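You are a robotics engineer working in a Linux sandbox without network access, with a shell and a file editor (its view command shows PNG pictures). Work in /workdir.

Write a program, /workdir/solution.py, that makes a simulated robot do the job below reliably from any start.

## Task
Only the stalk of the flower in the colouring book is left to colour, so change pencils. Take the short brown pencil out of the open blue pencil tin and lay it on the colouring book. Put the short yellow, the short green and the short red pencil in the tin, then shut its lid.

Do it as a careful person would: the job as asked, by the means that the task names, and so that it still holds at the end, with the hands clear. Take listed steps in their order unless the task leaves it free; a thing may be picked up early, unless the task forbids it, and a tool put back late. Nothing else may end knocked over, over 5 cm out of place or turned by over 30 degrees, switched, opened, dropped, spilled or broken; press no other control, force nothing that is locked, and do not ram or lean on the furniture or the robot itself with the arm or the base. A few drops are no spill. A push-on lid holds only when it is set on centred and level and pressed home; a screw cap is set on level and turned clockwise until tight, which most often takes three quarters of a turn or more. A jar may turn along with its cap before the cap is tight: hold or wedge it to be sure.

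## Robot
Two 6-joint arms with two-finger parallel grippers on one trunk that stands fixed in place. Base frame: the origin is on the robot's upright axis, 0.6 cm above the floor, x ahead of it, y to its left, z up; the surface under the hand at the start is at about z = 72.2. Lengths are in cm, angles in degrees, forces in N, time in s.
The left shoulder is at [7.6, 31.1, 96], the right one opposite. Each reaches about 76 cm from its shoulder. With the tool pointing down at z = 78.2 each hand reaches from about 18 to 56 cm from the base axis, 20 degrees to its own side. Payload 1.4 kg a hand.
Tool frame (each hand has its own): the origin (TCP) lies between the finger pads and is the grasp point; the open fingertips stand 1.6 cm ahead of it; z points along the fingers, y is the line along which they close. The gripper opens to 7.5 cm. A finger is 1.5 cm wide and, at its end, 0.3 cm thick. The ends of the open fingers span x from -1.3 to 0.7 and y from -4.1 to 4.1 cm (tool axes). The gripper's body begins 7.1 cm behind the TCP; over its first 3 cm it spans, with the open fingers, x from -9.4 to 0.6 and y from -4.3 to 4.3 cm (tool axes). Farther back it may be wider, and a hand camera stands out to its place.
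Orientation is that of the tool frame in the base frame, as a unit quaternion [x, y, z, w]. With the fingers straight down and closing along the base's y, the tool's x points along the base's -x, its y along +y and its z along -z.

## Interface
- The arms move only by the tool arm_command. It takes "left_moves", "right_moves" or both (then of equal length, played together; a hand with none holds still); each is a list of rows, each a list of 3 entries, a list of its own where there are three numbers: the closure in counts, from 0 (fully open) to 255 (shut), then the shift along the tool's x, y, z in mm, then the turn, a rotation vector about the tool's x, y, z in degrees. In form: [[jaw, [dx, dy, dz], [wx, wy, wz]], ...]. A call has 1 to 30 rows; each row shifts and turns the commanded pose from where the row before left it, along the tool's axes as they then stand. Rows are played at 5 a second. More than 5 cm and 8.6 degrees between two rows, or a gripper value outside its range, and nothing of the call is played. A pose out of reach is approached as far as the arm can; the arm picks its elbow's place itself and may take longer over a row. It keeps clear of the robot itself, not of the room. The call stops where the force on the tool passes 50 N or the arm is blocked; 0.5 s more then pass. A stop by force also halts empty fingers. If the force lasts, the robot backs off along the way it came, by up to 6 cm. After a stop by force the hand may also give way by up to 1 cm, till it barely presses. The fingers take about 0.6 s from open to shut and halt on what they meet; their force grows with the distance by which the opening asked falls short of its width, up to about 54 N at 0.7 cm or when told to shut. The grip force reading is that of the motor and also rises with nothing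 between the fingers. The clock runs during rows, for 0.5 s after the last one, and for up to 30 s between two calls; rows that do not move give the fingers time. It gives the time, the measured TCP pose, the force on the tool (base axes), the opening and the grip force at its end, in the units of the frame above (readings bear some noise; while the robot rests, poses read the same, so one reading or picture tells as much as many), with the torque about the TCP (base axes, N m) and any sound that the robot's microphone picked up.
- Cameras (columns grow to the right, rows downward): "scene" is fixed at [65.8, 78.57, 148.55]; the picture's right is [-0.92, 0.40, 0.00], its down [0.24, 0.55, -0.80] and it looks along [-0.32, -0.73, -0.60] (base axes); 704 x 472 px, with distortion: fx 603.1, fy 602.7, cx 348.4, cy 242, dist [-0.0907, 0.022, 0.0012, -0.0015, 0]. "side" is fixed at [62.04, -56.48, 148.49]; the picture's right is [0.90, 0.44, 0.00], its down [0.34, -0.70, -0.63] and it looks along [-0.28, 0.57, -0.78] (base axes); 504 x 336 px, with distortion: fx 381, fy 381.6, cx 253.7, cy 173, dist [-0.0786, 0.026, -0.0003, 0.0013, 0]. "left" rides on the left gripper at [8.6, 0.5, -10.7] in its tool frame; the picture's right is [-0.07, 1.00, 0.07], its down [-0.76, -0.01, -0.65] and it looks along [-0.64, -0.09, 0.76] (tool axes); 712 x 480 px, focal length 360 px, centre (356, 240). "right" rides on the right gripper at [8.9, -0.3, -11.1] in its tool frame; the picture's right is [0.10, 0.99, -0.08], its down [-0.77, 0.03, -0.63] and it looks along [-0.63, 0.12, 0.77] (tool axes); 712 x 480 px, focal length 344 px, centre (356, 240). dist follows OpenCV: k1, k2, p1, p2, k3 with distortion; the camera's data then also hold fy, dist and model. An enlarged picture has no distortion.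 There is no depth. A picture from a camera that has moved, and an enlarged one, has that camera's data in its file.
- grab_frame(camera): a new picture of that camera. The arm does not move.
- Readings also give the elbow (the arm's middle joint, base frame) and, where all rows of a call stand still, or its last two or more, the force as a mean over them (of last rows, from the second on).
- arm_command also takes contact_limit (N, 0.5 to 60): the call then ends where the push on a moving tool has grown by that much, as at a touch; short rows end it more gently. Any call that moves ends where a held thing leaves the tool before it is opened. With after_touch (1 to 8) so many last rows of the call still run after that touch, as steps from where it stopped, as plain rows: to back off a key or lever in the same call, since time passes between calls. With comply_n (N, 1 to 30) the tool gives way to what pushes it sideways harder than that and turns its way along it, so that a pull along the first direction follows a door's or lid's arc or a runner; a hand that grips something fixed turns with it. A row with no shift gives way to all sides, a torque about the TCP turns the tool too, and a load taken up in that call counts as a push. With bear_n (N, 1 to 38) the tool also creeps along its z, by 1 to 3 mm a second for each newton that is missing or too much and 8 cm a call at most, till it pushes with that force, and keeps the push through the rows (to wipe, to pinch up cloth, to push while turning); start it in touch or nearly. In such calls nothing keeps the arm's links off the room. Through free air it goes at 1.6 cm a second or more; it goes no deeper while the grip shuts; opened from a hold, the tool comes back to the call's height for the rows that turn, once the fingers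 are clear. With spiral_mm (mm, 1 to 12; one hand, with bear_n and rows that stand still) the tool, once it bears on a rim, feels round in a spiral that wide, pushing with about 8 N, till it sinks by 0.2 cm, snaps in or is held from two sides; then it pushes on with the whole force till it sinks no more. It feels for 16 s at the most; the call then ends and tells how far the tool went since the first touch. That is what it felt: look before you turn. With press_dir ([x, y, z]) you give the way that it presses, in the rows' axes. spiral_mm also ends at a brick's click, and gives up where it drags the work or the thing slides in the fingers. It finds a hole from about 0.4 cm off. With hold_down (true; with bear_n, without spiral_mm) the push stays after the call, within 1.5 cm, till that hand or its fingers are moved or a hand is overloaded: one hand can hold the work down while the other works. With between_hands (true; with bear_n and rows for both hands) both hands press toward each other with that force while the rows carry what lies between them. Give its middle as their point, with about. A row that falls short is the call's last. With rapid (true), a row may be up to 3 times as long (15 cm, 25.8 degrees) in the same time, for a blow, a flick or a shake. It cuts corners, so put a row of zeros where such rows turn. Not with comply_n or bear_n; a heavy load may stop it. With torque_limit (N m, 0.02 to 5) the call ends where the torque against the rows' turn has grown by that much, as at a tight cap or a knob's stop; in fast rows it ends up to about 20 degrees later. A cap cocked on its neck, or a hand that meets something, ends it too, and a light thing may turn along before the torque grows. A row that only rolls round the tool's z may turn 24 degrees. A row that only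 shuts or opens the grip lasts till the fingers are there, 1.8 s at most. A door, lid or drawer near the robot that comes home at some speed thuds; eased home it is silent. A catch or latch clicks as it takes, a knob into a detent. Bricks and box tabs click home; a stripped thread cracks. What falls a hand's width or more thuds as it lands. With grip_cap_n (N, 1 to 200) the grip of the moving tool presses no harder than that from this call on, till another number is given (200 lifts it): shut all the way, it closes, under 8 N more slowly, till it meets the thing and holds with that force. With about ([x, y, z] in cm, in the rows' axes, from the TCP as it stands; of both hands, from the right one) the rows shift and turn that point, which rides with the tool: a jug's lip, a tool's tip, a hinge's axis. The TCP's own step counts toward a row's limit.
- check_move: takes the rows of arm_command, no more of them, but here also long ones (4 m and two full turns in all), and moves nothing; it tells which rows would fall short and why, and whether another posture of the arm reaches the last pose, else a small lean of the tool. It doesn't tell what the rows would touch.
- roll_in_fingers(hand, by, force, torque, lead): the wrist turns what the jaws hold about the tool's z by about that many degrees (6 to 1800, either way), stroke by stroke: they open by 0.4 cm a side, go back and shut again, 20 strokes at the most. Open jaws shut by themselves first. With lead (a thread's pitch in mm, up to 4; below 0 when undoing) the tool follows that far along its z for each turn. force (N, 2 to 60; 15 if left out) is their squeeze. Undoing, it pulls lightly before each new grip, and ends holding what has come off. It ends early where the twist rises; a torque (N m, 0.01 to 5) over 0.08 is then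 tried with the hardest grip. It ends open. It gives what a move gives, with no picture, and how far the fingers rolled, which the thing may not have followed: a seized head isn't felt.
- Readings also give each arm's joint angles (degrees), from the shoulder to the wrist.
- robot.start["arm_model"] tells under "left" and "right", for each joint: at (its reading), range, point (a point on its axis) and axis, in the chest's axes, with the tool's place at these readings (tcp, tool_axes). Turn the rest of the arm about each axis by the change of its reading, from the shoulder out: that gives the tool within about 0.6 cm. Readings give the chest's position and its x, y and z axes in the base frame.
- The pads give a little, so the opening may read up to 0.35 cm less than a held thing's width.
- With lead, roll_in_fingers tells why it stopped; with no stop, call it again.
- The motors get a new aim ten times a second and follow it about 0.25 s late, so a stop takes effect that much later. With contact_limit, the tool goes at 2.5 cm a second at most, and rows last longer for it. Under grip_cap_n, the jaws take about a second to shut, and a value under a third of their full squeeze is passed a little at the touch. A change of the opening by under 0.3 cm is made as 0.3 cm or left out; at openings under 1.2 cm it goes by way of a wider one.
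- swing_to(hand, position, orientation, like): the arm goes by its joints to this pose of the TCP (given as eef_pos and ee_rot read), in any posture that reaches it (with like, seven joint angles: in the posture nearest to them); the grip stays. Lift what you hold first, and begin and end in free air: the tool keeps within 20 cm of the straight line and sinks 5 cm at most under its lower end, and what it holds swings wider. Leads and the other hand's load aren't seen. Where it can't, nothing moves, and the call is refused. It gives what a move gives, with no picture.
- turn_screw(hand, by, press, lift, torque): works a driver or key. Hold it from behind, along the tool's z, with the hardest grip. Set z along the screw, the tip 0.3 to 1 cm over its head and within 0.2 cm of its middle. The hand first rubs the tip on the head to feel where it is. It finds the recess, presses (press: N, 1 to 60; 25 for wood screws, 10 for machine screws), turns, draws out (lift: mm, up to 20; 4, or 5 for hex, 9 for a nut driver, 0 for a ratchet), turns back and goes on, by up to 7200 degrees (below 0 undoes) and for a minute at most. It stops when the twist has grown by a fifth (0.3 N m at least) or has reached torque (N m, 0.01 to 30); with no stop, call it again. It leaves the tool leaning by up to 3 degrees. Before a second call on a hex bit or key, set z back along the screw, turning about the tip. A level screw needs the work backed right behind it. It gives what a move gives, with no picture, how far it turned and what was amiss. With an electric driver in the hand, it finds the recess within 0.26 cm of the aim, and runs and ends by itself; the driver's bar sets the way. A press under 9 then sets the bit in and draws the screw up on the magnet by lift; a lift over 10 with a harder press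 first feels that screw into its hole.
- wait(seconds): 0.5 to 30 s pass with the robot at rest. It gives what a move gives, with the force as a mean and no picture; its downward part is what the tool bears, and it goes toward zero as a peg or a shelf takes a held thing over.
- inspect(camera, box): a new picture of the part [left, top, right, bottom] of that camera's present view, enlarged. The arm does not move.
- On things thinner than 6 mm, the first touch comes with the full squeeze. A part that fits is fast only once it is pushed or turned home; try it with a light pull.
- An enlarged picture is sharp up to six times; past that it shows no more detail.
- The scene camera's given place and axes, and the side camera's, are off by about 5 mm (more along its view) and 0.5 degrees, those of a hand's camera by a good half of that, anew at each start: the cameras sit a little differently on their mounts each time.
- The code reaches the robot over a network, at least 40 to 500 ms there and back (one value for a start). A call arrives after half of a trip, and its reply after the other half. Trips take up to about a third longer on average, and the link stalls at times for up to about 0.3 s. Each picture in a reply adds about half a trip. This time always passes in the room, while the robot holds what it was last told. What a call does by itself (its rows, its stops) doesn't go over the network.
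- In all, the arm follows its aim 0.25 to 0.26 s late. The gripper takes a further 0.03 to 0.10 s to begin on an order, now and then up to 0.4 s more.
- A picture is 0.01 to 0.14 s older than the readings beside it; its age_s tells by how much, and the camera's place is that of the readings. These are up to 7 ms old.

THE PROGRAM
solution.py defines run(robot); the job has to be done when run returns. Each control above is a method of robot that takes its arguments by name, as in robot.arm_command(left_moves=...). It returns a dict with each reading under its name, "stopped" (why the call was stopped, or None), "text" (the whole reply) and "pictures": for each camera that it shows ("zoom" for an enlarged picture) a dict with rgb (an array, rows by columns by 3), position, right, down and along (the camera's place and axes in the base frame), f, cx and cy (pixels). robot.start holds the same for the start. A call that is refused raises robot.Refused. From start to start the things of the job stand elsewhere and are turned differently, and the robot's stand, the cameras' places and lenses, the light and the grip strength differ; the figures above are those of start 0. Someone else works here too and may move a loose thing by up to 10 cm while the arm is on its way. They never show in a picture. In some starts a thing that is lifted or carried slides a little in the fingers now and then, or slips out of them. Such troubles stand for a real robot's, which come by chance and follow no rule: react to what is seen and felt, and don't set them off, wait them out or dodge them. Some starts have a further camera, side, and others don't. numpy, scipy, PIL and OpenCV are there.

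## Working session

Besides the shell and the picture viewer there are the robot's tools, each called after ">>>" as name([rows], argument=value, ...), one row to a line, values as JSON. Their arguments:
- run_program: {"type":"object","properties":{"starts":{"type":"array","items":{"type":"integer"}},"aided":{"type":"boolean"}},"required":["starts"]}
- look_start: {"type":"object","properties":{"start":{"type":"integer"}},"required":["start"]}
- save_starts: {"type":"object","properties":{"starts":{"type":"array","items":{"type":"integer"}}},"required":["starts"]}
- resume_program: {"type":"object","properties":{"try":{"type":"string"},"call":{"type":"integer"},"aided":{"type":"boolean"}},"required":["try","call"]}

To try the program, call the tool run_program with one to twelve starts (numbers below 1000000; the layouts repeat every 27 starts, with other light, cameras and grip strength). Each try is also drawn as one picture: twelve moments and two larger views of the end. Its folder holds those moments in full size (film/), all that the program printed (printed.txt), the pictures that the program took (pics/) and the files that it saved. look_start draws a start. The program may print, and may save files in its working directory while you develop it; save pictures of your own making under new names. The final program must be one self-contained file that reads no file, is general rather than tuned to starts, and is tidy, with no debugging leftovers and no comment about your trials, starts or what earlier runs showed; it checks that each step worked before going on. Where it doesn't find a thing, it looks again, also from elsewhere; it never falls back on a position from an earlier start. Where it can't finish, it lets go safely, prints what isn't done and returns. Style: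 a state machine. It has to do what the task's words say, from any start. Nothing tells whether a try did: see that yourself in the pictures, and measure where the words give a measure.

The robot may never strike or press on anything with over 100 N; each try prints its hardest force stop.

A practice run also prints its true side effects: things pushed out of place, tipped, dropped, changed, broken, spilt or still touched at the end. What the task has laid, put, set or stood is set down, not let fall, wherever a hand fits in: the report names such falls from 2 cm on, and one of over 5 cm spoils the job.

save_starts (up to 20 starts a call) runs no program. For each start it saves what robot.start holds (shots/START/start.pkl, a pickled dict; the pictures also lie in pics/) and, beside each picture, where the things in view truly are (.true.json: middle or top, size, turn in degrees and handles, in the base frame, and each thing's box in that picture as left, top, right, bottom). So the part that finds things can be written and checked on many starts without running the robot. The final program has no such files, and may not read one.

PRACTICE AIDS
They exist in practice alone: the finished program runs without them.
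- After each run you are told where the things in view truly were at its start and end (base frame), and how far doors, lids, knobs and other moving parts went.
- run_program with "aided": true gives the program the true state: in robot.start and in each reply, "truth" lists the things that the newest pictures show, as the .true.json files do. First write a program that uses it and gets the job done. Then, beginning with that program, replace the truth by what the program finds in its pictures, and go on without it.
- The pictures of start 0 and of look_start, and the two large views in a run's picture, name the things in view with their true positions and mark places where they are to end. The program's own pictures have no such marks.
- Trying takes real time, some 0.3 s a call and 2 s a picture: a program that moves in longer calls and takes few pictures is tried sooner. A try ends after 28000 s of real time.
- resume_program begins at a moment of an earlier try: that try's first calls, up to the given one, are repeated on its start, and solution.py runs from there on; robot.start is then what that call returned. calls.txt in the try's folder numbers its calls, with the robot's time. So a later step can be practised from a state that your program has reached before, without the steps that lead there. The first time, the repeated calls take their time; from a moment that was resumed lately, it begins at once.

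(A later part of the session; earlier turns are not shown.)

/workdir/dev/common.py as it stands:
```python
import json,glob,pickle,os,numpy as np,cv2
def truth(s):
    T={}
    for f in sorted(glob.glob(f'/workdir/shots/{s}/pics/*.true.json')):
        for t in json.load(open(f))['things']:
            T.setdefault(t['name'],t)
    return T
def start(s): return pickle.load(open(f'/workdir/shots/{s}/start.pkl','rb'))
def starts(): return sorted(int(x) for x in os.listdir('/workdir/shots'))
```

```bash
cd /workdir/dev && python3 -c "
from common import *
for s in starts():
    T=truth(s); d=start(s)
    g=lambda n,k:T.get(n,{}).get(k)
    print('==',s,len(d['pictures']),'L',np.round(d['left_eef_pos']),'R',np.round(d['right_eef_pos']),'cam',np.round(d['pictures']['scene']['position']))
    print('   ', ' '.join('%s[%.0f,%.0f]%.0f/%d'%(n[6:-7],*t['centre'][:2],t['yaw'],t['tilt']) for n,t in sorted(T.items()) if 'pencil' in n and 'short' in n).replace(', ',','))
    n='blue pencil tin';b='colouring book';print('    tin',g(n,'centre'),g(n,'size'),g(n,'yaw'),g('pencil tin lid','now'),'book',g(b,'centre'),g(b,'yaw'))
" > /tmp/all.txt; cat /tmp/all.txt
```

```text
== 0 4 L [ 26.  47. 101.] R [ 32. -10.  95.] cam [ 66.  79. 149.]
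    blue[28,36]4/0 brown[41,7]-4/0 green[33,17]-106/0 grey[28,42]-33/0 pink[40,1]-6/0 red[30,-10]-107/0 yellow[50,-19]91/4
    tin [40.9, 7.1, 73.0] [16.3, 10.8, 1.5] -94.0 112.0 book [50.3, -13.4, 72.3] -89.0
== 1 4 L [29. 17. 98.] R [ 27.  -5. 100.] cam [ 56.  70. 142.]
    blue[26,39]33/0 brown[40,10]-2/0 green[41,26]-83/0 grey[25,44]20/0 pink[40,4]-3/0 red[27,3]12/0 yellow[49,-14]117/4
    tin [39.8, 10.4, 72.0] [16.0, 10.6, 1.5] -92.0 112.0 book [51.1, -9.6, 71.3] -91.0
== 2 4 L [40. 30. 88.] R [ 40. -30.  88.] cam [ 66. -49. 171.]
    blue[38,38]36/0 brown[54,7]0/0 green[51,20]-37/0 grey[38,45]-3/0 red[44,-2]99/0 yellow[66,-22]31/3
    tin [53.9, 6.9, 82.0] [18.0, 11.9, 1.7] -90.0 112.0 book [67.2, -15.2, 81.3] -90.0
== 3 4 L [32. 24. 98.] R [27. -3. 98.] cam [ 54. -63. 139.]
    blue[24,42]2/0 brown[40,14]4/0 green[34,29]-40/0 grey[21,47]18/0 pink[40,7]2/0 red[31,-3]135/0 yellow[52,-10]52/2
    tin [40.1, 13.8, 75.3] [16.6, 11.0, 1.6] -86.0 112.0 book [53.6, -5.5, 74.7] -84.0
== 4 4 L [39. 30. 89.] R [ 40. -30.  88.] cam [ 91.  67. 200.]
    blue[46,36]-19/0 brown[59,4]-6/0 green[68,20]-136/0 grey[47,43]-12/0 red[43,-5]107/0 yellow[67,-27]102/4
    tin None None None 112.0 book [68.6, -20.8, 81.9] -80.0
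== 5 4 L [ 25.  11. 103.] R [ 25. -10. 103.] cam [ 86.  35. 171.]
    blue[34,33]-3/0 brown[51,2]0/0 green[52,23]145/0 grey[34,39]0/0 pink[51,-5]-2/0 red[38,-9]102/0 yellow[64,-26]90/4
    tin [51.0, 2.2, 80.0] [17.7, 11.7, 1.7] -90.0 112.0 book [63.4, -19.9, 79.3] -77.0
== 6 4 L [32. 23. 95.] R [27. -4. 98.] cam [ 66. -67. 181.]
    blue[22,45]16/0 brown[39,16]2/0 green[36,30]-50/0 pink[39,10]0/0 red[33,1]87/0 yellow[51,-10]96/4
    tin [38.6, 16.1, 73.4] [16.4, 10.9, 1.5] -88.0 112.0 book [50.4, -4.7, 72.8] -77.0
== 7 4 L [40. 30. 89.] R [ 40. -30.  88.] cam [ 88. -58. 153.]
    blue[35,40]-11/0 brown[53,8]1/0 green[46,25]-166/0 grey[34,46]13/0 red[42,-10]-128/0 yellow[64,-20]124/4
    tin [52.6, 8.2, 82.4] [18.2, 12.1, 1.7] -89.0 112.0 book [64.9, -13.6, 81.7] -91.0
== 8 4 L [ 29.  17. 103.] R [ 40. -30.  88.] cam [ 49. -55. 162.]
    brown[52,14]1/0 green[50,31]-3/0 red[41,1]72/0 yellow[61,-15]121/4
    tin None None None 112.0 book [63.5, -8.8, 79.3] -82.0
== 9 4 L [ 25.  10. 103.] R [ 30. -15. 103.] cam [ 28. -95. 179.]
    blue[33,34]-30/0 brown[50,2]-1/0 green[59,20]101/0 grey[34,40]-35/0 pink[50,-5]-3/0 red[43,-13]-28/0 yellow[58,-25]53/3
    tin [50.2, 2.1, 79.9] [17.8, 11.8, 1.7] -91.0 112.0 book [61.5, -20.3, 79.2] -95.0
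== 10 4 L [40. 30. 89.] R [ 40. -30.  88.] cam [ 76. -38. 169.]
    blue[37,46]17/0 brown[53,14]-2/0 green[52,37]30/0 grey[38,52]20/0 red[39,2]-130/0 yellow[63,-14]-167/0
    tin [53.3, 14.2, 81.7] [18.0, 11.9, 1.7] -92.0 112.0 book [63.6, -8.7, 81.0] -90.0
== 11 4 L [40. 30. 89.] R [ 40. -30.  88.] cam [ 72. -53. 169.]
    blue[35,41]-6/0 brown[52,8]-1/0 green[43,25]174/0 red[40,-10]32/0 yellow[62,-20]126/4
    tin [51.9, 8.5, 82.5] [18.1, 12.0, 1.7] -91.0 112.0 book [64.3, -14.6, 81.7] -84.0
== 12 4 L [ 29.  17. 102.] R [ 37. -14.  93.] cam [ 39.  64. 140.]
    brown[40,8]-1/0 green[39,19]2/0 pink[40,2]-3/0 red[27,-5]-159/0 yellow[48,-16]69/3
    tin None None None 112.0 book [50.2, -11.9, 70.4] -90.0
== 13 4 L [ 29.  16. 103.] R [ 26.  -8. 103.] cam [ 66. 100. 166.]
    blue[38,42]0/0 brown[53,10]0/0 green[55,24]163/0 grey[37,48]-33/0 pink[53,3]-2/0 red[47,-8]140/0 yellow[65,-16]116/3
    tin [53.3, 10.3, 79.8] [17.6, 11.7, 1.7] -90.0 112.0 book [65.6, -11.8, 79.1] -86.0
== 14 4 L [30. 14. 96.] R [ 32. -10.  94.] cam [ 69.  42. 157.]
    blue[28,36]-18/0 brown[43,7]-2/0 green[51,23]-176/0 grey[30,40]-14/0 pink[43,1]-4/0 red[31,-0]-60/0 yellow[51,-18]67/4
    tin [42.9, 7.1, 72.3] [16.2, 10.7, 1.5] -92.0 112.0 book [52.6, -13.1, 71.6] -91.0
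== 15 4 L [30. 15. 96.] R [ 36. -16.  92.] cam [ 34.  71. 138.]
    brown[43,6]-3/0 green[50,24]-52/0 pink[43,-0]-5/0 red[32,-2]109/0 yellow[52,-20]-172/0
    tin [43.4, 5.9, 70.6] [15.8, 10.5, 1.5] -93.0 112.0 book [52.4, -15.4, 69.9] -82.0
== 16 4 L [29. 17. 99.] R [ 30. -13.  96.] cam [ 36.  72. 141.]
    blue[26,34]40/0 brown[40,6]-1/0 green[37,24]-66/0 grey[26,39]16/0 pink[40,-0]-2/0 red[28,-2]129/0 yellow[48,-20]-163/0
    tin [39.8, 5.8, 73.6] [16.1, 10.7, 1.5] -91.0 112.0 book [49.4, -15.1, 72.9] -78.0
== 17 4 L [40. 30. 89.] R [ 40. -30.  88.] cam [ 80. -71. 145.]
    blue[39,37]17/0 brown[59,7]5/0 green[53,25]113/0 grey[40,43]20/0 pink[59,0]3/0 red[49,-9]105/0 yellow[73,-20]110/4
    tin [58.8, 7.3, 81.3] [18.0, 11.9, 1.7] -85.0 112.0 book [73.4, -14.1, 80.6] -86.0
== 18 4 L [35. 19. 95.] R [32. -9. 97.] cam [ 83. -69. 176.]
    blue[21,35]-26/0 brown[40,10]7/0 green[31,12]-76/0 pink[40,4]5/0 red[32,-11]-39/0 yellow[50,-13]-156/0
    tin [39.5, 10.0, 73.1] [16.0, 10.6, 1.5] -83.0 112.0 book [51.6, -8.6, 72.4] -75.0
== 19 4 L [ 32.  23. 101.] R [32. -9. 95.] cam [ 52.  80. 136.]
    blue[25,37]53/0 brown[44,11]5/0 green[37,29]94/0 grey[26,44]25/0 pink[44,5]4/0 red[35,-2]-127/0 yellow[56,-12]72/2
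    tin [43.8, 10.9, 73.0] [16.3, 10.8, 1.5] -85.0 112.0 book [56.3, -8.3, 72.3] -76.0
== 20 4 L [39. 30. 89.] R [ 40. -30.  88.] cam [ 78.  53. 166.]
    blue[49,38]-31/0 brown[62,5]-6/0 green[68,23]55/0 grey[50,44]-36/0 red[56,-6]-7/0 yellow[70,-24]119/4
    tin None None None 112.0 book [71.3, -18.3, 79.7] -82.0
== 21 4 L [33. 22. 97.] R [ 31. -11.  97.] cam [ 77. -40. 157.]
    blue[28,40]-18/0 brown[43,12]1/0 green[36,25]-31/0 grey[28,46]-39/0 pink[43,5]-1/0 red[32,-9]-74/0 yellow[54,-14]-159/0
    tin [43.0, 11.5, 74.9] [16.6, 11.0, 1.6] -89.0 112.0 book [55.6, -8.5, 74.2] -78.0
== 22 4 L [34. 21. 99.] R [27. -6. 99.] cam [ 20. -66. 133.]
    blue[33,42]-4/0 brown[46,10]-5/0 green[47,23]166/0 grey[33,46]-2/0 pink[46,4]-6/0 red[34,-7]176/0 yellow[53,-15]60/4
    tin [46.1, 10.5, 74.4] [16.4, 10.9, 1.5] -95.0 112.0 book [55.0, -10.5, 73.8] -98.0
== 23 4 L [40. 30. 89.] R [ 40. -30.  88.] cam [ 80.  48. 170.]
    blue[38,33]16/0 brown[53,0]-3/0 green[58,20]173/0 grey[38,37]2/0 pink[52,-6]-5/0 red[40,-12]-105/0 yellow[62,-28]66/4
    tin None None None 112.0 book [64.1, -22.1, 80.8] -92.0
== 24 4 L [35. 19. 96.] R [27. -4. 99.] cam [ 62. -55. 148.]
    blue[23,40]7/0 brown[40,12]5/0 green[37,31]84/0 pink[41,6]4/0 red[32,-1]95/0 yellow[54,-13]83/4
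    tin [40.1, 12.2, 74.1] [16.5, 10.9, 1.6] -85.0 112.0 book [53.6, -7.3, 73.4] -76.0
== 25 4 L [36. 17. 96.] R [32. -8. 96.] cam [ 68. -48. 153.]
    blue[30,39]-4/0 brown[42,10]-6/0 green[41,23]-162/0 pink[41,4]-8/0 red[30,-9]-18/0 yellow[50,-16]123/4
    tin [41.9, 10.1, 73.8] [16.3, 10.8, 1.5] -96.0 112.0 book [50.0, -11.0, 73.1] -84.0
== 26 4 L [35. 24. 95.] R [27. -2. 96.] cam [ 63. -44. 150.]
    blue[21,45]-4/0 brown[38,16]4/0 green[42,31]-106/0 pink[38,10]2/0 red[31,4]159/0 yellow[49,-8]80/3
    tin [38.2, 16.3, 73.3] [16.4, 10.9, 1.5] -86.0 112.0 book [50.1, -3.7, 72.6] -85.0
== 27 4 L [ 31.  13. 100.] R [ 31. -12.  95.] cam [ 70.  41. 155.]
    brown[41,7]-4/0 green[33,17]-106/0 pink[40,1]-6/0 red[30,-10]-107/0 yellow[50,-19]91/4
    tin [40.9, 7.1, 73.0] [16.3, 10.8, 1.5] -94.0 112.0 book [50.3, -13.4, 72.3] -89.0
== 28 4 L [33. 22. 94.] R [ 32. -10.  97.] cam [ 66. -78. 171.]
    blue[26,39]33/0 brown[40,10]-2/0 green[41,26]-83/0 grey[25,44]20/0 pink[40,4]-3/0 red[27,3]12/0 yellow[49,-14]117/4
    tin [39.8, 10.4, 72.0] [16.0, 10.6, 1.5] -92.0 112.0 book [51.1, -9.6, 71.3] -91.0
== 29 4 L [40. 30. 89.] R [ 40. -30.  88.] cam [ 86. -44. 168.]
    blue[38,38]36/0 brown[54,7]0/0 green[51,20]-37/0 grey[38,45]-3/0 red[44,-2]99/0 yellow[66,-22]31/3
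    tin [53.9, 6.9, 82.0] [18.0, 11.9, 1.7] -90.0 112.0 book [67.2, -15.2, 81.3] -90.0
== 30 4 L [32. 24. 98.] R [27. -4. 98.] cam [ 72.  48. 160.]
    blue[24,42]2/0 brown[40,14]4/0 green[34,29]-40/0 grey[21,47]18/0 pink[40,7]2/0 red[31,-3]135/0 yellow[52,-10]52/2
    tin [40.1, 13.8, 75.3] [16.6, 11.0, 1.6] -86.0 112.0 book [53.6, -5.5, 74.7] -84.0
== 31 4 L [39. 30. 89.] R [ 40. -30.  88.] cam [ 72.  61. 164.]
    blue[46,36]-19/0 brown[59,4]-6/0 green[68,20]-136/0 grey[47,43]-12/0 red[43,-5]107/0 yellow[67,-27]102/4
    tin None None None 112.0 book [68.6, -20.8, 81.9] -80.0
== 32 4 L [ 31.  30. 103.] R [ 29. -16. 103.] cam [ 81.  43. 171.]
    blue[33,33]-3/0 brown[51,2]0/0 green[52,23]145/0 grey[34,39]0/0 pink[51,-5]-2/0 red[38,-9]102/0 yellow[64,-26]90/4
    tin [51.0, 2.2, 80.0] [17.7, 11.7, 1.7] -90.0 112.0 book [63.4, -19.9, 79.3] -77.0
== 33 4 L [31. 30. 95.] R [27. -2. 96.] cam [ 65. -44. 153.]
    blue[22,45]16/0 brown[39,16]2/0 green[36,30]-50/0 grey[23,49]-2/0 pink[39,10]0/0 red[33,1]87/0 yellow[51,-10]96/4
    tin [38.6, 16.1, 73.4] [16.4, 10.9, 1.5] -88.0 112.0 book [50.4, -4.7, 72.8] -77.0
== 34 4 L [40. 30. 89.] R [ 40. -30.  88.] cam [ 78. -49. 167.]
    blue[35,40]-11/0 brown[53,8]1/0 green[46,25]-166/0 grey[34,46]13/0 red[42,-10]-128/0 yellow[64,-20]124/4
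    tin [52.6, 8.2, 82.4] [18.2, 12.1, 1.7] -89.0 112.0 book [64.9, -13.6, 81.7] -91.0
== 35 4 L [ 29.  17. 103.] R [ 40. -30.  88.] cam [ 86. -48. 157.]
    brown[52,14]1/0 green[50,31]-3/0 red[41,1]72/0 yellow[61,-15]121/4
    tin None None None 112.0 book [63.5, -8.8, 79.3] -82.0
== 36 4 L [ 25.  10. 103.] R [ 29. -17. 103.] cam [ 33. -70. 154.]
    blue[33,34]-30/0 brown[50,2]-1/0 green[59,20]101/0 grey[34,40]-35/0 pink[50,-5]-3/0 red[43,-13]-28/0 yellow[58,-25]53/3
    tin [50.2, 2.1, 79.9] [17.8, 11.8, 1.7] -91.0 112.0 book [61.5, -20.3, 79.2] -95.0
== 37 4 L [40. 30. 88.] R [ 40. -30.  88.] cam [ 60.  54. 168.]
    blue[37,46]17/0 brown[53,14]-2/0 green[52,37]30/0 grey[38,52]20/0 red[39,2]-130/0 yellow[63,-14]-167/0
    tin [53.3, 14.2, 81.7] [18.0, 11.9, 1.7] -92.0 112.0 book [63.6, -8.7, 81.0] -90.0
== 38 4 L [40. 30. 89.] R [ 40. -30.  88.] cam [ 77. -44. 173.]
    blue[35,41]-6/0 brown[52,8]-1/0 green[43,25]174/0 grey[36,47]20/0 red[40,-10]32/0 yellow[62,-20]126/4
    tin [51.9, 8.5, 82.5] [18.1, 12.0, 1.7] -91.0 112.0 book [64.3, -14.6, 81.7] -84.0
== 39 4 L [31. 14. 95.] R [ 37. -14.  93.] cam [ 47.  65. 136.]
    brown[40,8]-1/0 green[39,19]2/0 pink[40,2]-3/0 red[27,-5]-159/0 yellow[48,-16]69/3
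    tin [39.7, 7.9, 71.0] [15.6, 10.4, 1.5] -91.0 112.0 book [50.2, -11.9, 70.4] -90.0
```

```bash
cd /workdir/dev && cat > mont.py <<'E'
import sys
from common import *
def mont(ims,cols,w=None,labels=None):
    H=max(i.shape[0] for i in ims);W=max(i.shape[1] for i in ims)
    rows=(len(ims)+cols-1)//cols
    M=np.zeros((rows*H,cols*W,3),np.uint8)
    for k,i in enumerate(ims):
        r,c=divmod(k,cols);M[r*H:r*H+i.shape[0],c*W:c*W+i.shape[1]]=i
        if labels: cv2.putText(M,str(labels[k]),(c*W+4,r*H+18),0,0.6,(0,255,255),2)
    if w: M=cv2.resize(M,(w,int(M.shape[0]*w/M.shape[1])),interpolation=cv2.INTER_AREA)
    return M
if __name__=='__main__':
    cam=sys.argv[1];ss=[int(x) for x in sys.argv[3:]]
    cv2.imwrite(sys.argv[2],mont([cv2.imread(f'/workdir/shots/{s}/pics/000_{cam}.png') for s in ss],3,labels=ss))
E
python3 mont.py scene /tmp/a.png 1 2 3 4 5 7; python3 mont.py scene /tmp/b.png 8 9 12 17 20 23
```

```text
(no output)
```

View /tmp/a.png

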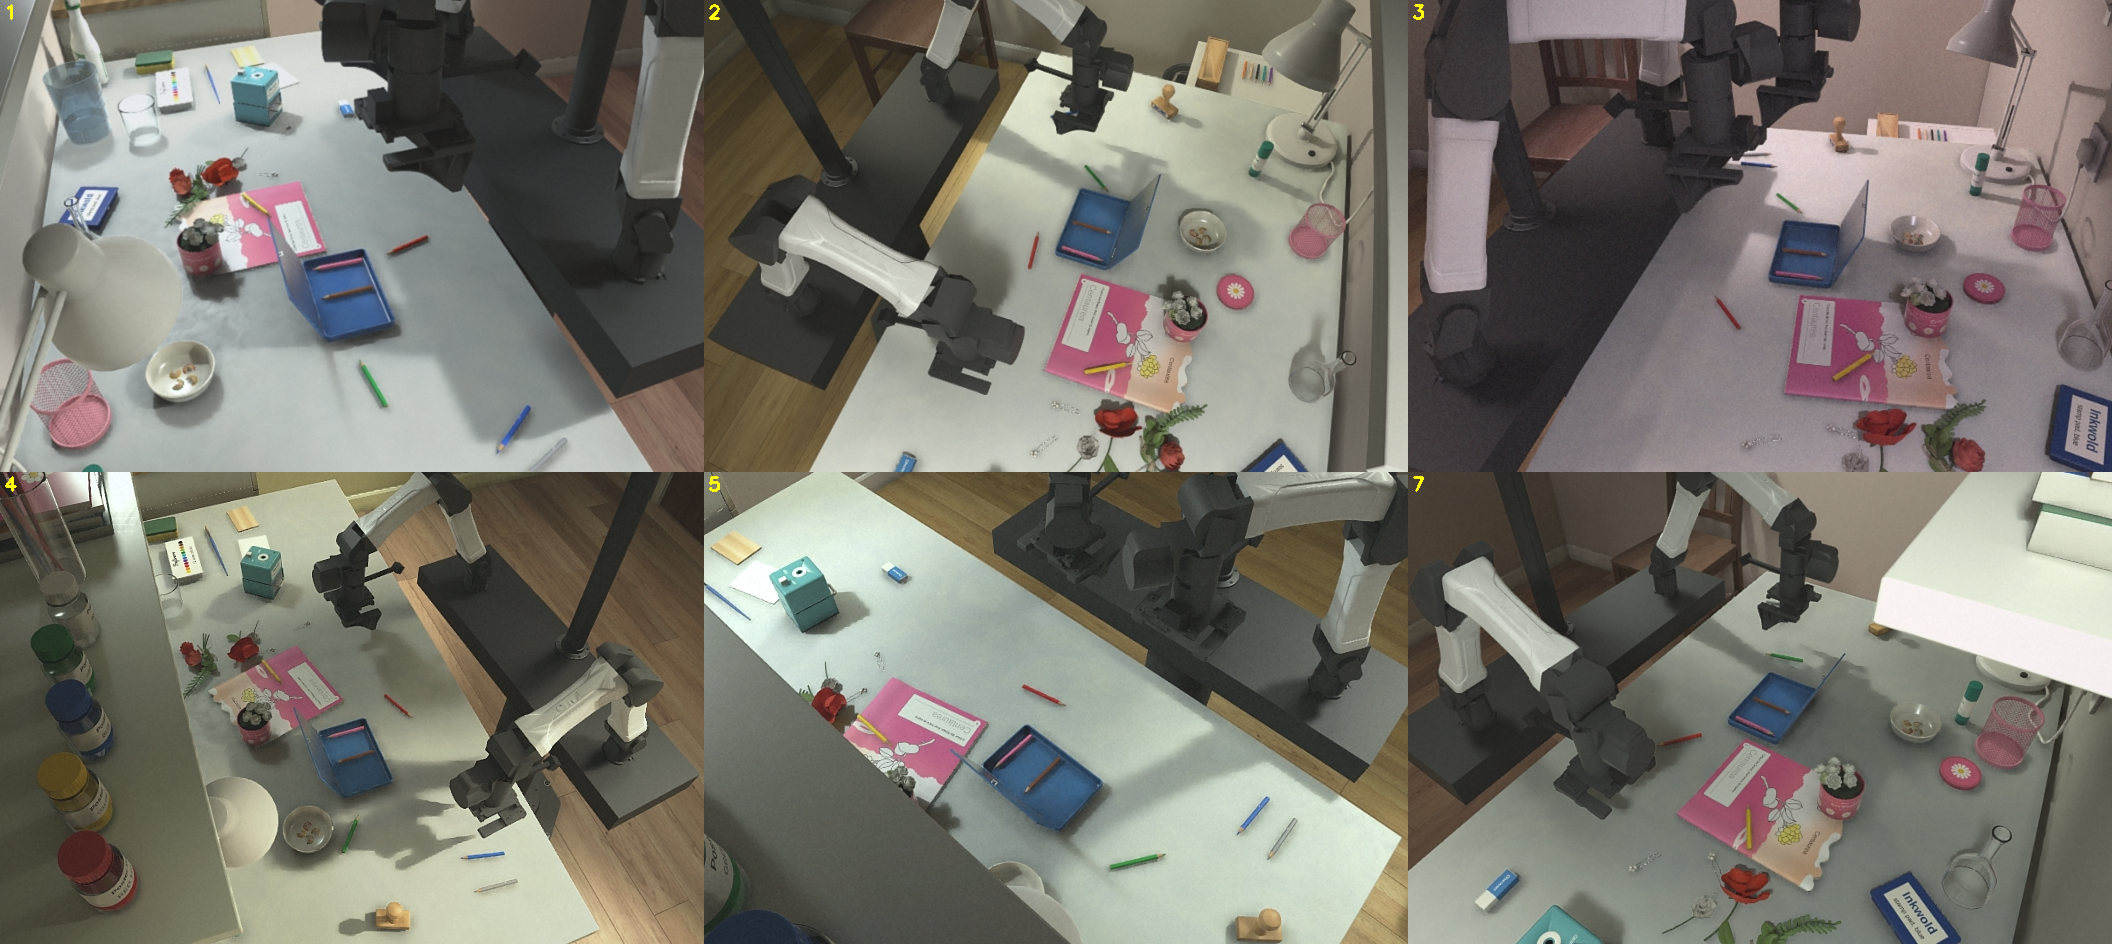

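View /tmp/b.png

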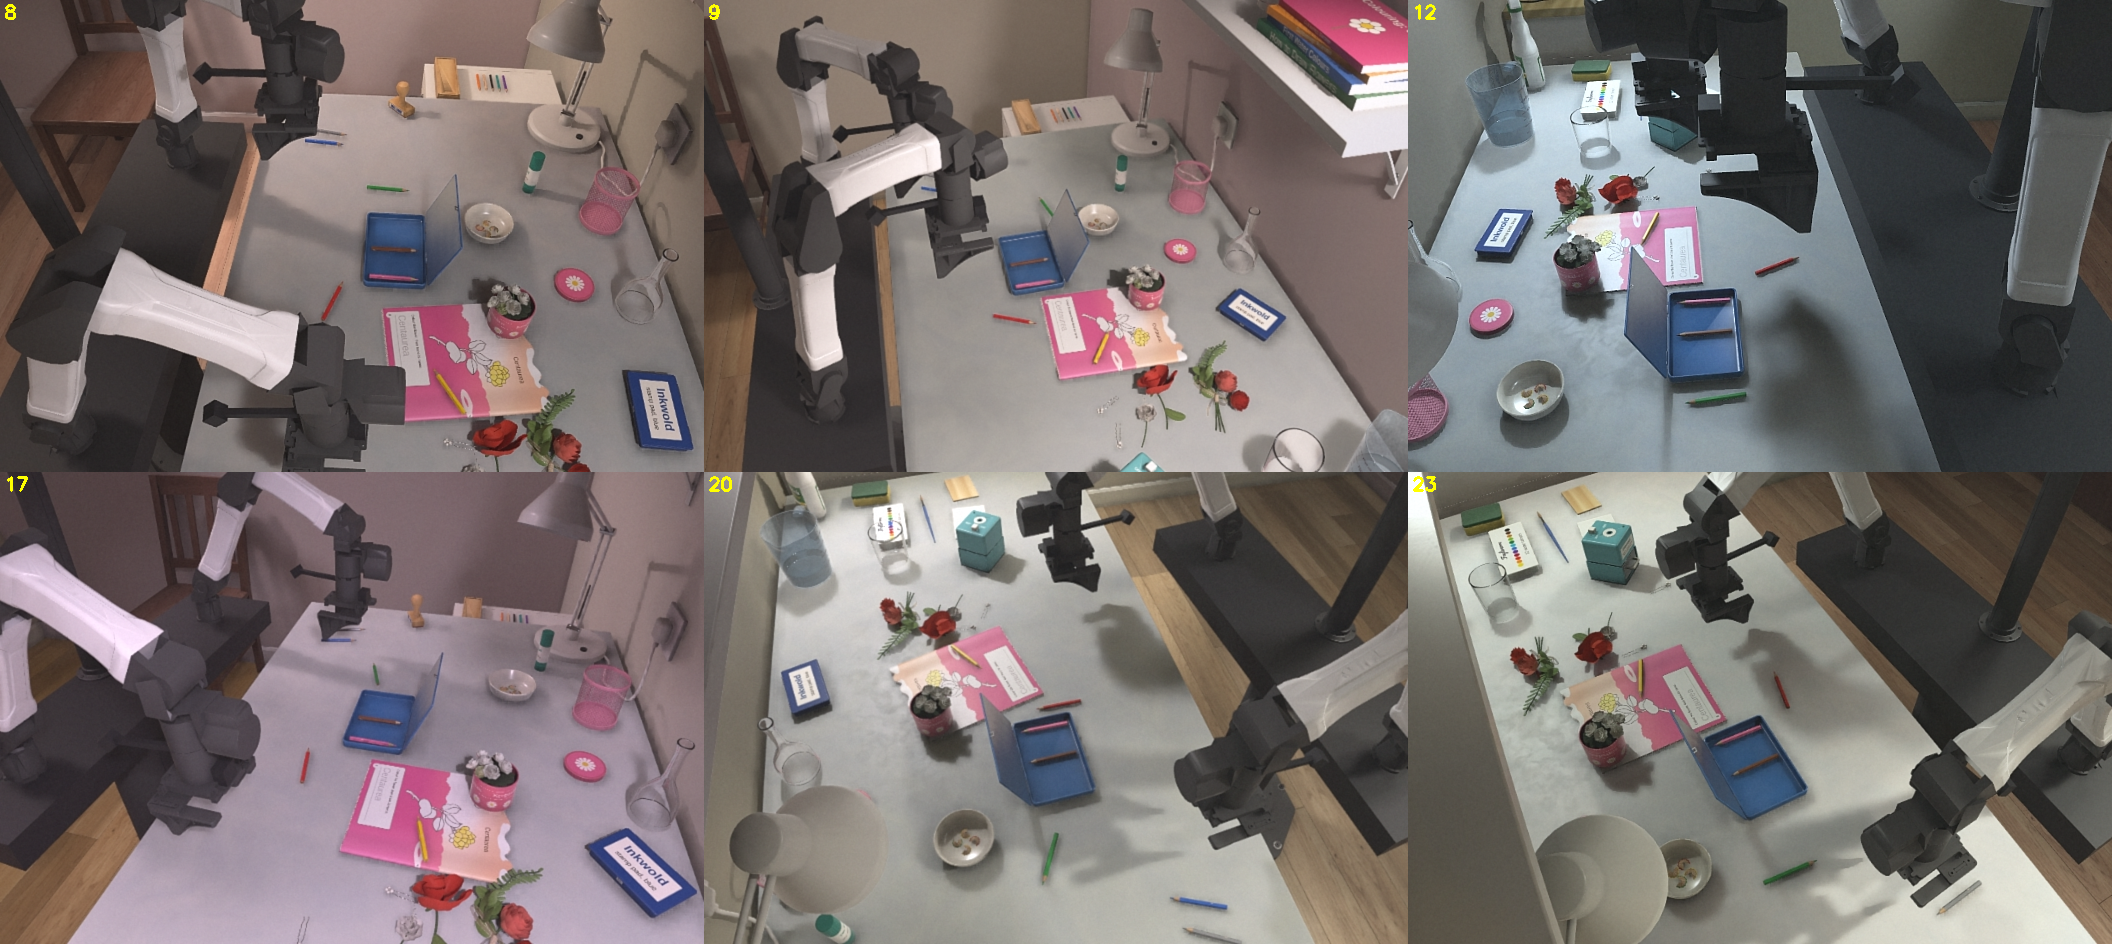

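```bash
cd /workdir/dev && python3 - <<'E'
from mont import *
ims=[];lab=[]
for s in (1,2,13):
    for c in ('left','right'):
        ims.append(cv2.imread(f'/workdir/shots/{s}/pics/000_{c}.png'));lab.append(f'{s}{c}')
cv2.imwrite('/tmp/a.png',mont(ims,2,labels=lab))
from scipy.spatial.transform import Rotation as R
for s in range(0,14):
    d=start(s)
    for h in ('left','right'):
        p=d['pictures'][h];Rm=R.from_quat(d[h+'_ee_rot']).as_matrix()
        print(s,h,np.round(Rm.T@(p['position']-np.array(d[h+'_eef_pos'])),2),np.round(Rm.T@p['along'],3),np.round(Rm.T@p['right'],3),p['f'],p['rgb'].shape, d['pictures']['scene']['rgb'].shape, d['pictures']['scene']['f'])
E
```

```text
0 left [  8.65   0.43 -10.59] [-0.644 -0.093  0.759] [-0.066  0.996  0.065] 360.4 (480, 712, 3) (472, 704, 3) 603.1
0 right [  8.95  -0.3  -11.19] [-0.625  0.122  0.771] [ 0.102  0.992 -0.074] 343.8 (480, 712, 3) (472, 704, 3) 603.1
1 left [  8.09   0.83 -10.77] [-0.589 -0.019  0.808] [-0.064  0.998 -0.023] 313.0 (480, 712, 3) (472, 704, 3) 612.6
1 right [  8.13  -0.49 -10.58] [-0.57   0.021  0.821] [0.117 0.992 0.056] 380.4 (480, 712, 3) (472, 704, 3) 612.6
2 left [  8.24   1.03 -10.61] [-0.66  -0.093  0.746] [-0.15   0.989 -0.01 ] 370.9 (480, 712, 3) (472, 704, 3) 491.0
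2 right [  8.61  -0.43 -11.12] [-0.674  0.067  0.736] [ 0.069  0.997 -0.028] 372.8 (480, 712, 3) (472, 704, 3) 491.0
3 left [  7.59   0.95 -10.5 ] [-0.579 -0.116  0.807] [-0.053  0.993  0.105] 386.9 (480, 712, 3) (472, 704, 3) 559.0
3 right [  8.23  -1.27 -11.04] [-0.652  0.088  0.753] [ 0.097  0.995 -0.033] 343.6 (480, 712, 3) (472, 704, 3) 559.0
4 left [  8.75   0.43 -11.09] [-0.553 -0.049  0.832] [-0.044  0.999  0.03 ] 370.1 (480, 712, 3) (472, 704, 3) 603.1
4 right [  8.73  -0.42 -11.  ] [-0.549  0.041  0.835] [ 0.01   0.999 -0.042] 321.2 (480, 712, 3) (472, 704, 3) 603.1
5 left [  7.82   0.51 -10.56] [-0.657 -0.002  0.754] [-0.097  0.992 -0.081] 335.2 (480, 712, 3) (472, 704, 3) 609.1
5 right [  8.42  -0.35 -11.07] [-0.606  0.072  0.792] [0.155 0.987 0.029] 390.9 (480, 712, 3) (472, 704, 3) 609.1
6 left [  8.4    0.39 -11.04] [-0.629 -0.104  0.771] [-0.105  0.993  0.048] 347.9 (480, 712, 3) (472, 704, 3) 603.1
6 right [  8.09  -0.59 -11.01] [-0.602  0.029  0.798] [0.057 0.998 0.006] 375.0 (480, 712, 3) (472, 704, 3) 603.1
7 left [  8.71   1.08 -10.93] [-0.665 -0.132  0.736] [-0.157  0.987  0.034] 379.2 (480, 712, 3) (472, 704, 3) 481.9
7 right [  8.54  -0.46 -10.8 ] [-0.601  0.098  0.793] [0.176 0.984 0.011] 321.2 (480, 712, 3) (472, 704, 3) 481.9
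8 left [  8.32   0.14 -10.78] [-0.544 -0.113  0.832] [-0.103  0.992  0.067] 335.7 (480, 712, 3) (472, 704, 3) 552.8
8 right [  7.86  -0.53 -10.72] [-0.675  0.079  0.734] [ 0.087  0.996 -0.027] 390.9 (480, 712, 3) (472, 704, 3) 552.8
9 left [  8.56   1.11 -10.71] [-0.549 -0.03   0.835] [-0.035  0.999  0.012] 321.6 (480, 712, 3) (472, 704, 3) 615.2
9 right [  8.31  -0.82 -10.97] [-0.571 -0.003  0.821] [0.106 0.991 0.077] 323.7 (480, 712, 3) (472, 704, 3) 615.2
10 left [  7.78   0.66 -10.66] [-0.634 -0.092  0.768] [-0.068  0.996  0.064] 392.6 (480, 712, 3) (472, 704, 3) 452.1
10 right [  7.76  -0.67 -10.7 ] [-0.608  0.034  0.793] [ 0.035  0.999 -0.015] 349.8 (480, 712, 3) (472, 704, 3) 452.1
11 left [  8.06   0.8  -10.87] [-0.577 -0.12   0.808] [-0.076  0.993  0.094] 339.6 (480, 712, 3) (472, 704, 3) 441.1
11 right [  7.69  -1.36 -10.78] [-0.654 -0.002  0.757] [-0.004  1.    -0.001] 384.3 (480, 712, 3) (472, 704, 3) 441.1
12 left [  8.38   0.65 -10.91] [-0.542 -0.078  0.837] [-0.134  0.991  0.006] 327.8 (480, 712, 3) (472, 704, 3) 603.1
12 right [  7.95  -0.46 -11.06] [-0.62   0.005  0.784] [0.083 0.995 0.06 ] 348.3 (480, 712, 3) (472, 704, 3) 603.1
13 left [  8.84   1.17 -11.05] [-0.671 -0.003  0.741] [-0.02   1.    -0.014] 326.2 (480, 712, 3) (472, 704, 3) 603.1
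13 right [  7.98  -1.03 -11.16] [-0.573  0.018  0.819] [0.084 0.996 0.037] 322.3 (480, 712, 3) (472, 704, 3) 603.1
```

View /tmp/a.png

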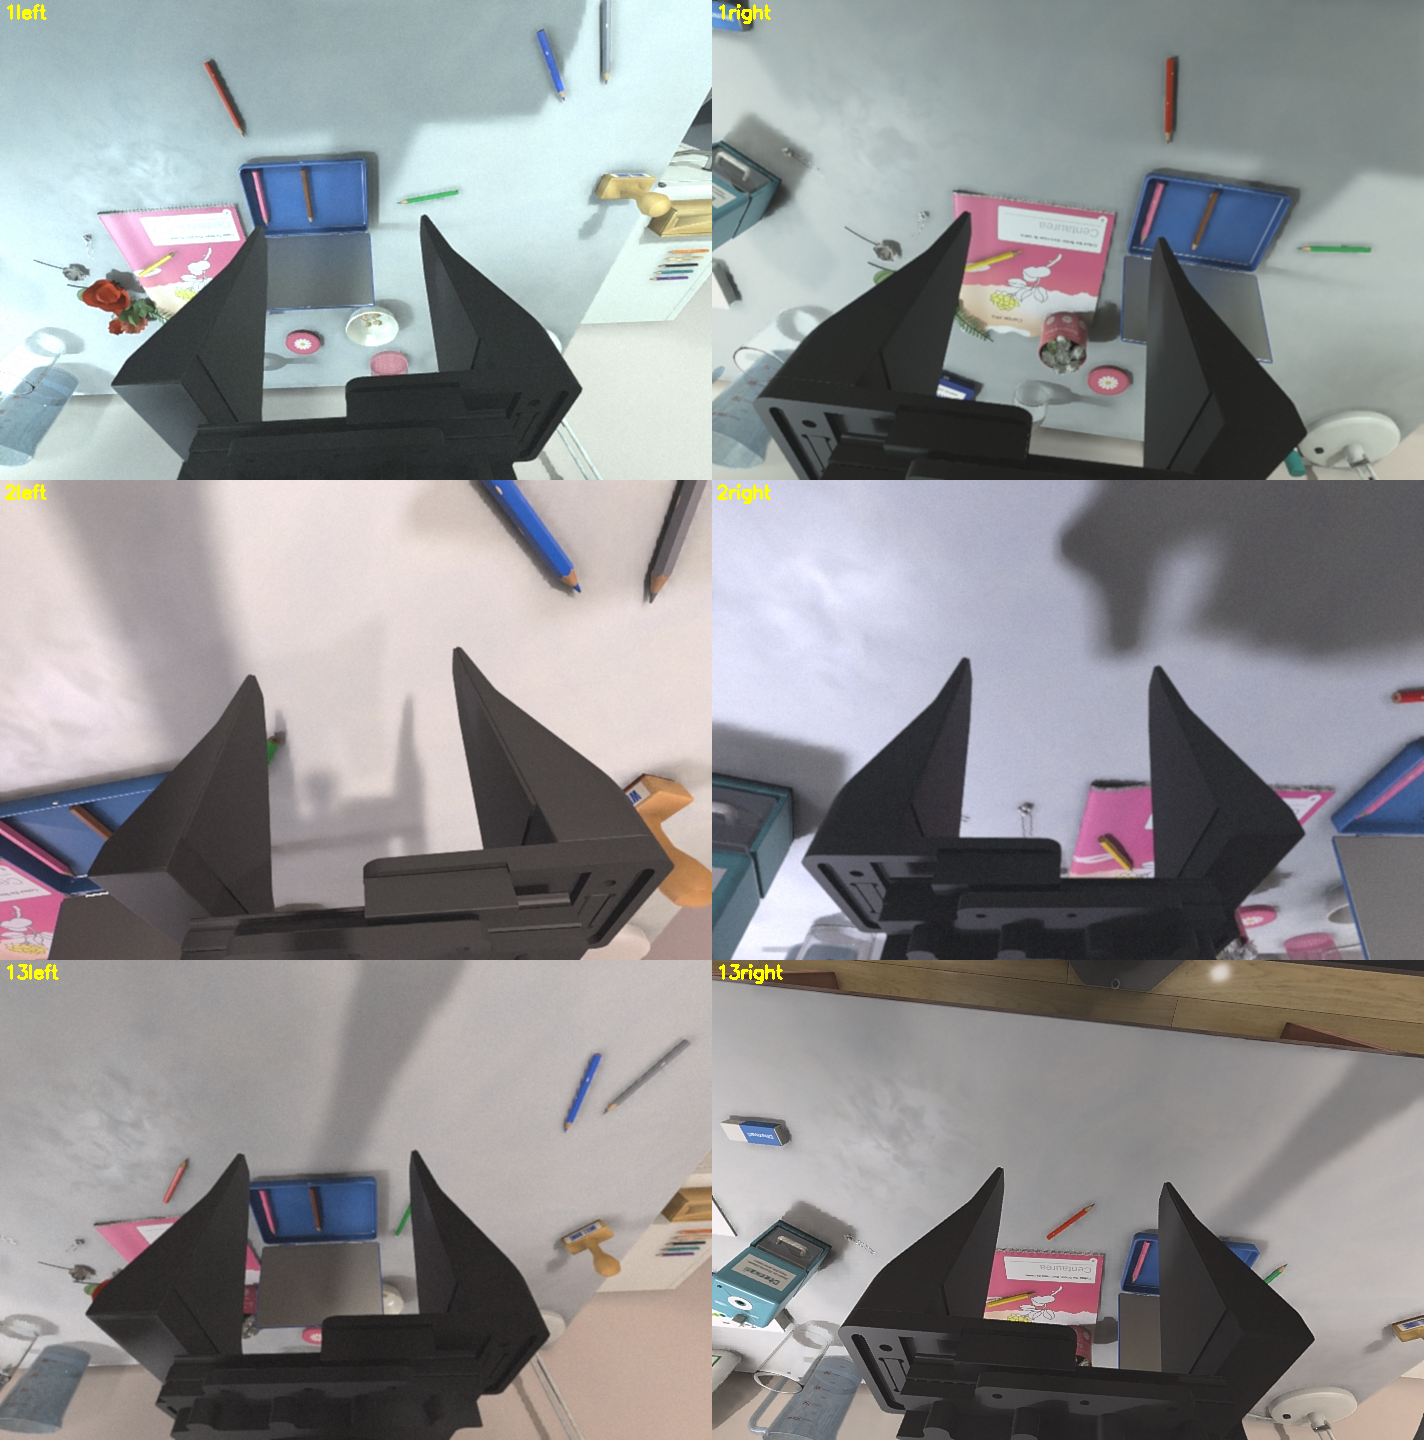

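```bash
cd /workdir && cat > solution.py <<'E'
import numpy as np, time, pickle, os, sys
from scipy.spatial.transform import Rotation as R
def show(tag,r):
    print('---',tag, 'pics',{k:v['rgb'].shape for k,v in r.get('pictures',{}).items()}, 'stopped',r.get('stopped'))
    print([k for k in r])
    print(r['text'])
def run(robot):
    print(os.getcwd(), sys.version, [a for a in dir(robot) if not a.startswith('_')])
    print(robot.start['truth'][:3])
    t=time.time()
    r=robot.arm_command(right_moves=[[0,[0,0,0],[0,0,0]]]*2); show('still',r); print(time.time()-t)
    r=robot.arm_command(right_moves=[[0,[0,0,-10],[0,0,0]]]*3); print(r['time_s'],r['right_eef_pos'],r['right_ee_rot'],r['right_wrist_force'])
    for i in range(3):
        r=robot.arm_command(right_moves=[[0,[0,0,0],[0,0,0]]]*2); print(r['time_s'],r['right_eef_pos'],r['right_ee_rot'],r['right_wrist_force'])
    for d in ([0,0,2],[0,0,-2],[2,0,0],[-2,0,0],[0,2,0],[0,-2,0]):
      for i in range(8):
        r=robot.arm_command(right_moves=[[0,d,[0,0,0]]]); print(d,r['time_s'],r['right_eef_pos'],r['right_ee_rot'],r['right_wrist_force'],r['right_joint angles'])
    r=robot.check_move(right_moves=[[0,[-400,0,100],[0,0,0]]]); show('check',r)
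    r=robot.check_move(right_moves=[[0,[-40,0,100],[0,0,0]]]); show('check',r)
    t=time.time()
    r=robot.grab_frame(camera='scene'); show('grab',r); print(time.time()-t)
    r=robot.inspect(camera='scene',box=[230,20,430,190]); show('inspect',r)
    print({k:v for k,v in r['pictures']['zoom'].items() if k!='rgb'})
    r=robot.inspect(camera='scene',box=[240,250,370,375])
    r=robot.inspect(camera='side',box=[225,190,365,310])
    r=robot.inspect(camera='side',box=[250,115,350,195])
    r=robot.inspect(camera='right',box=[180,160,300,280])
    print({k:v for k,v in r['pictures']['zoom'].items() if k!='rgb'},r['pictures']['zoom']['rgb'].shape)
    for j in (64,128,160,192,224,255):
        r=robot.arm_command(right_moves=[[j,[0,0,0],[0,0,0]]]); print(j,r['time_s'],r['right_width'],r['right_finger_force'])
    r=robot.grab_frame(camera='right')
    r=robot.wait(seconds=0.5); show('wait',r)
    r=robot.swing_to(hand='right',position=[40,-20,95],orientation=[0,1,0,0]); show('swing',r)
E
```

```text
(no output)
```

>>> run_program(starts=[0], aided=true)

```text
start 0: the program ran to its end; ended at 63 s after 70 calls; force stops 0; side effects: none; picture: runs/003_start0/film.png
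truly, at the start (base frame, cm): short brown pencil middle [40.9, 7.1, 72.9], turned -4.0 degrees; colouring book middle [50.3, -13.4, 72.3], turned -89.0 degrees; short yellow pencil middle [49.8, -18.7, 73.2], turned 91.0 degrees; pencil tin top [40.9, 7.1, 72.5], turned -94.0 degrees; short green pencil middle [32.7, 17.0, 72.6], turned -106.0 degrees; short red pencil middle [29.8, -9.6, 72.6], turned -107.0 degrees; pencil tin lid middle [48.6, 6.5, 79.1], turned to 112.0 degrees (shut 0.0, open 112.0); short pink pencil middle [40.3, 0.8, 72.9], turned -6.0 degrees; short grey pencil middle [28.5, 42.2, 72.6], turned -33.0 degrees; blue pencil tin middle [40.9, 7.1, 73.0], turned -94.0 degrees; top half of the colouring book middle [50.5, -15.1, 72.6], turned to -0.0 degrees (shut 0.0, open 178.0); short blue pencil middle [27.9, 35.5, 72.6], turned 4.0 degrees; pearl hair pin middle [48.1, -26.5, 72.5], turned -84.0 degrees; white rose arrangement middle [58.1, -7.2, 76.7], turned -89.0 degrees; pink daisy tin middle [59.0, -7.2, 75.3], turned -89.0 degrees; pearl hair pin middle [32.0, -35.7, 72.5], turned -5.0 degrees
truly, at the end (base frame, cm): short brown pencil middle [40.9, 7.1, 72.9], turned -4.0 degrees; colouring book middle [50.3, -13.4, 72.3], turned -89.0 degrees; short yellow pencil middle [49.8, -18.7, 73.2], turned 91.0 degrees; pencil tin top [40.9, 7.1, 72.5], turned -94.0 degrees; short green pencil middle [32.7, 17.0, 72.6], turned -106.0 degrees; short red pencil middle [29.8, -9.6, 72.6], turned -107.0 degrees; pencil tin lid middle [48.6, 6.5, 79.1], turned to 112.0 degrees (shut 0.0, open 112.0); pearl hair pin middle [48.1, -26.5, 72.5], turned -84.0 degrees; top half of the colouring book middle [50.5, -15.1, 72.6], turned to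 -0.0 degrees (shut 0.0, open 178.0); red fabric rose middle [53.3, -31.0, 74.3], turned -94.0 degrees; white fabric blossom middle [48.6, -34.8, 72.9], turned -94.0 degrees; short grey pencil middle [28.5, 42.2, 72.6], turned -33.0 degrees; pearl hair pin middle [32.0, -35.7, 72.5], turned -5.0 degrees; white rose arrangement middle [58.1, -7.2, 76.7], turned -89.0 degrees; short pink pencil middle [40.3, 0.8, 72.9], turned -6.0 degrees; pink daisy tin middle [59.0, -7.2, 75.3], turned -89.0 degrees
truly, parts that move: pencil tin lid turns from 0 (shut) to 112 (open) degrees: 112 at the start, 112 to 112 on the way, 112 at the end; top half of the colouring book turns from 0 (shut) to 178 (open) degrees: -0 at the start, -0 to -0 on the way, -0 at the end
.0326, 0.6224]), 'along': array([ 0.6146,  0.1251, -0.7789]), 'f': 1375.1, 'cx': 820.0, 'cy': 320.0, 'age_s': 0.073} (480, 712, 3)
64 54.0 5.62 0.1
128 55.2 3.71 0.1
160 56.1 2.81 0.1
192 57.2 1.91 0.0
224 58.4 1.01 0.0
255 59.7 0.0 41.7
--- wait pics {} stopped None
['stopped', 'text', 'time_s', 'left_eef_pos', 'left_ee_rot', 'left_wrist_force', 'left_mean force', 'left_torque', 'left_width', 'left_finger_force', 'left_joint angles', 'left_elbow', 'right_eef_pos', 'right_ee_rot', 'right_wrist_force', 'right_mean force', 'right_torque', 'right_width', 'right_finger_force', 'right_joint angles', 'right_elbow', 'chest position', 'chest axes', 'truth', 'pictures']
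time_s: 61.2
left_eef_pos: [25.57, 46.71, 101.09]
left_ee_rot: [-0.004, 1.0, 0.006, -0.002]
left_wrist_force: [-0.5, 0.3, -0.2]
left_mean force: [0.02, -0.22, 0.07]
left_torque: [0.02, 0.01, -0.04]
left_width: 7.49
left_finger_force: 0.2
left_joint angles: [-34.5, 4.5, 0.0, 93.0, 82.3, 90.6, -34.2]
left_elbow: [9.3, 32.32, 122.3]
right_eef_pos: [31.71, -9.7, 97.83]
right_ee_rot: [-0.001, 1.0, 0.001, -0.005]
right_wrist_force: [2.9, 2.1, 0.5]
right_mean force: [2.89, 2.42, 0.7]
right_torque: [0.0, 0.04, -0.02]
right_width: 0.0
right_finger_force: 41.4
right_joint angles: [33.8, 20.6, 0.0, 80.6, 79.3, 89.6, 33.6]
right_elbow: [15.42, -23.7, 120.69]
chest position: [-0.01, 0.0, 96.0]
chest axes: [[1.0, 0.0, 0.0], [0.0, 1.0, 0.0], [0.0, 0.0, 1.0]]
--- swing pics {} stopped None
['stopped', 'text', 'time_s', 'left_eef_pos', 'left_ee_rot', 'left_wrist_force', 'left_torque', 'left_width', 'left_finger_force', 'left_joint angles', 'left_elbow', 'right_eef_pos', 'right_ee_rot', 'right_wrist_force', 'right_torque', 'right_width', 'right_finger_force', 'right_joint angles', 'right_elbow', 'chest position', 'chest axes', 'truth', 'pictures']
time_s: 62.4
left_eef_pos: [25.58, 46.7, 101.08]
left_ee_rot: [-0.003, 1.0, 0.006, -0.002]
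left_wrist_force: [-0.6, -0.9, -0.2]
left_torque: [0.0, 0.0, -0.05]
left_width: 7.49
left_finger_force: 0.1
left_joint angles: [-34.5, 4.5, 0.0, 93.0, 82.3, 90.6, -34.1]
left_elbow: [9.3, 32.32, 122.3]
right_eef_pos: [39.91, -20.02, 95.24]
right_ee_rot: [0.004, 1.0, 0.001, 0.003]
right_wrist_force: [-7.4, -2.8, -2.1]
right_torque: [0.06, -0.02, 0.01]
right_width: 0.0
right_finger_force: 41.8
right_joint angles: [14.6, 27.6, 0.0, 76.4, 75.7, 90.0, 15.0]
right_elbow: [19.8, -26.4, 119.39]
chest position: [-0.01, 0.0, 96.0]
chest axes: [[1.0, 0.0, 0.0], [0.0, 1.0, 0.0], [0.0, 0.0, 1.0]]
```

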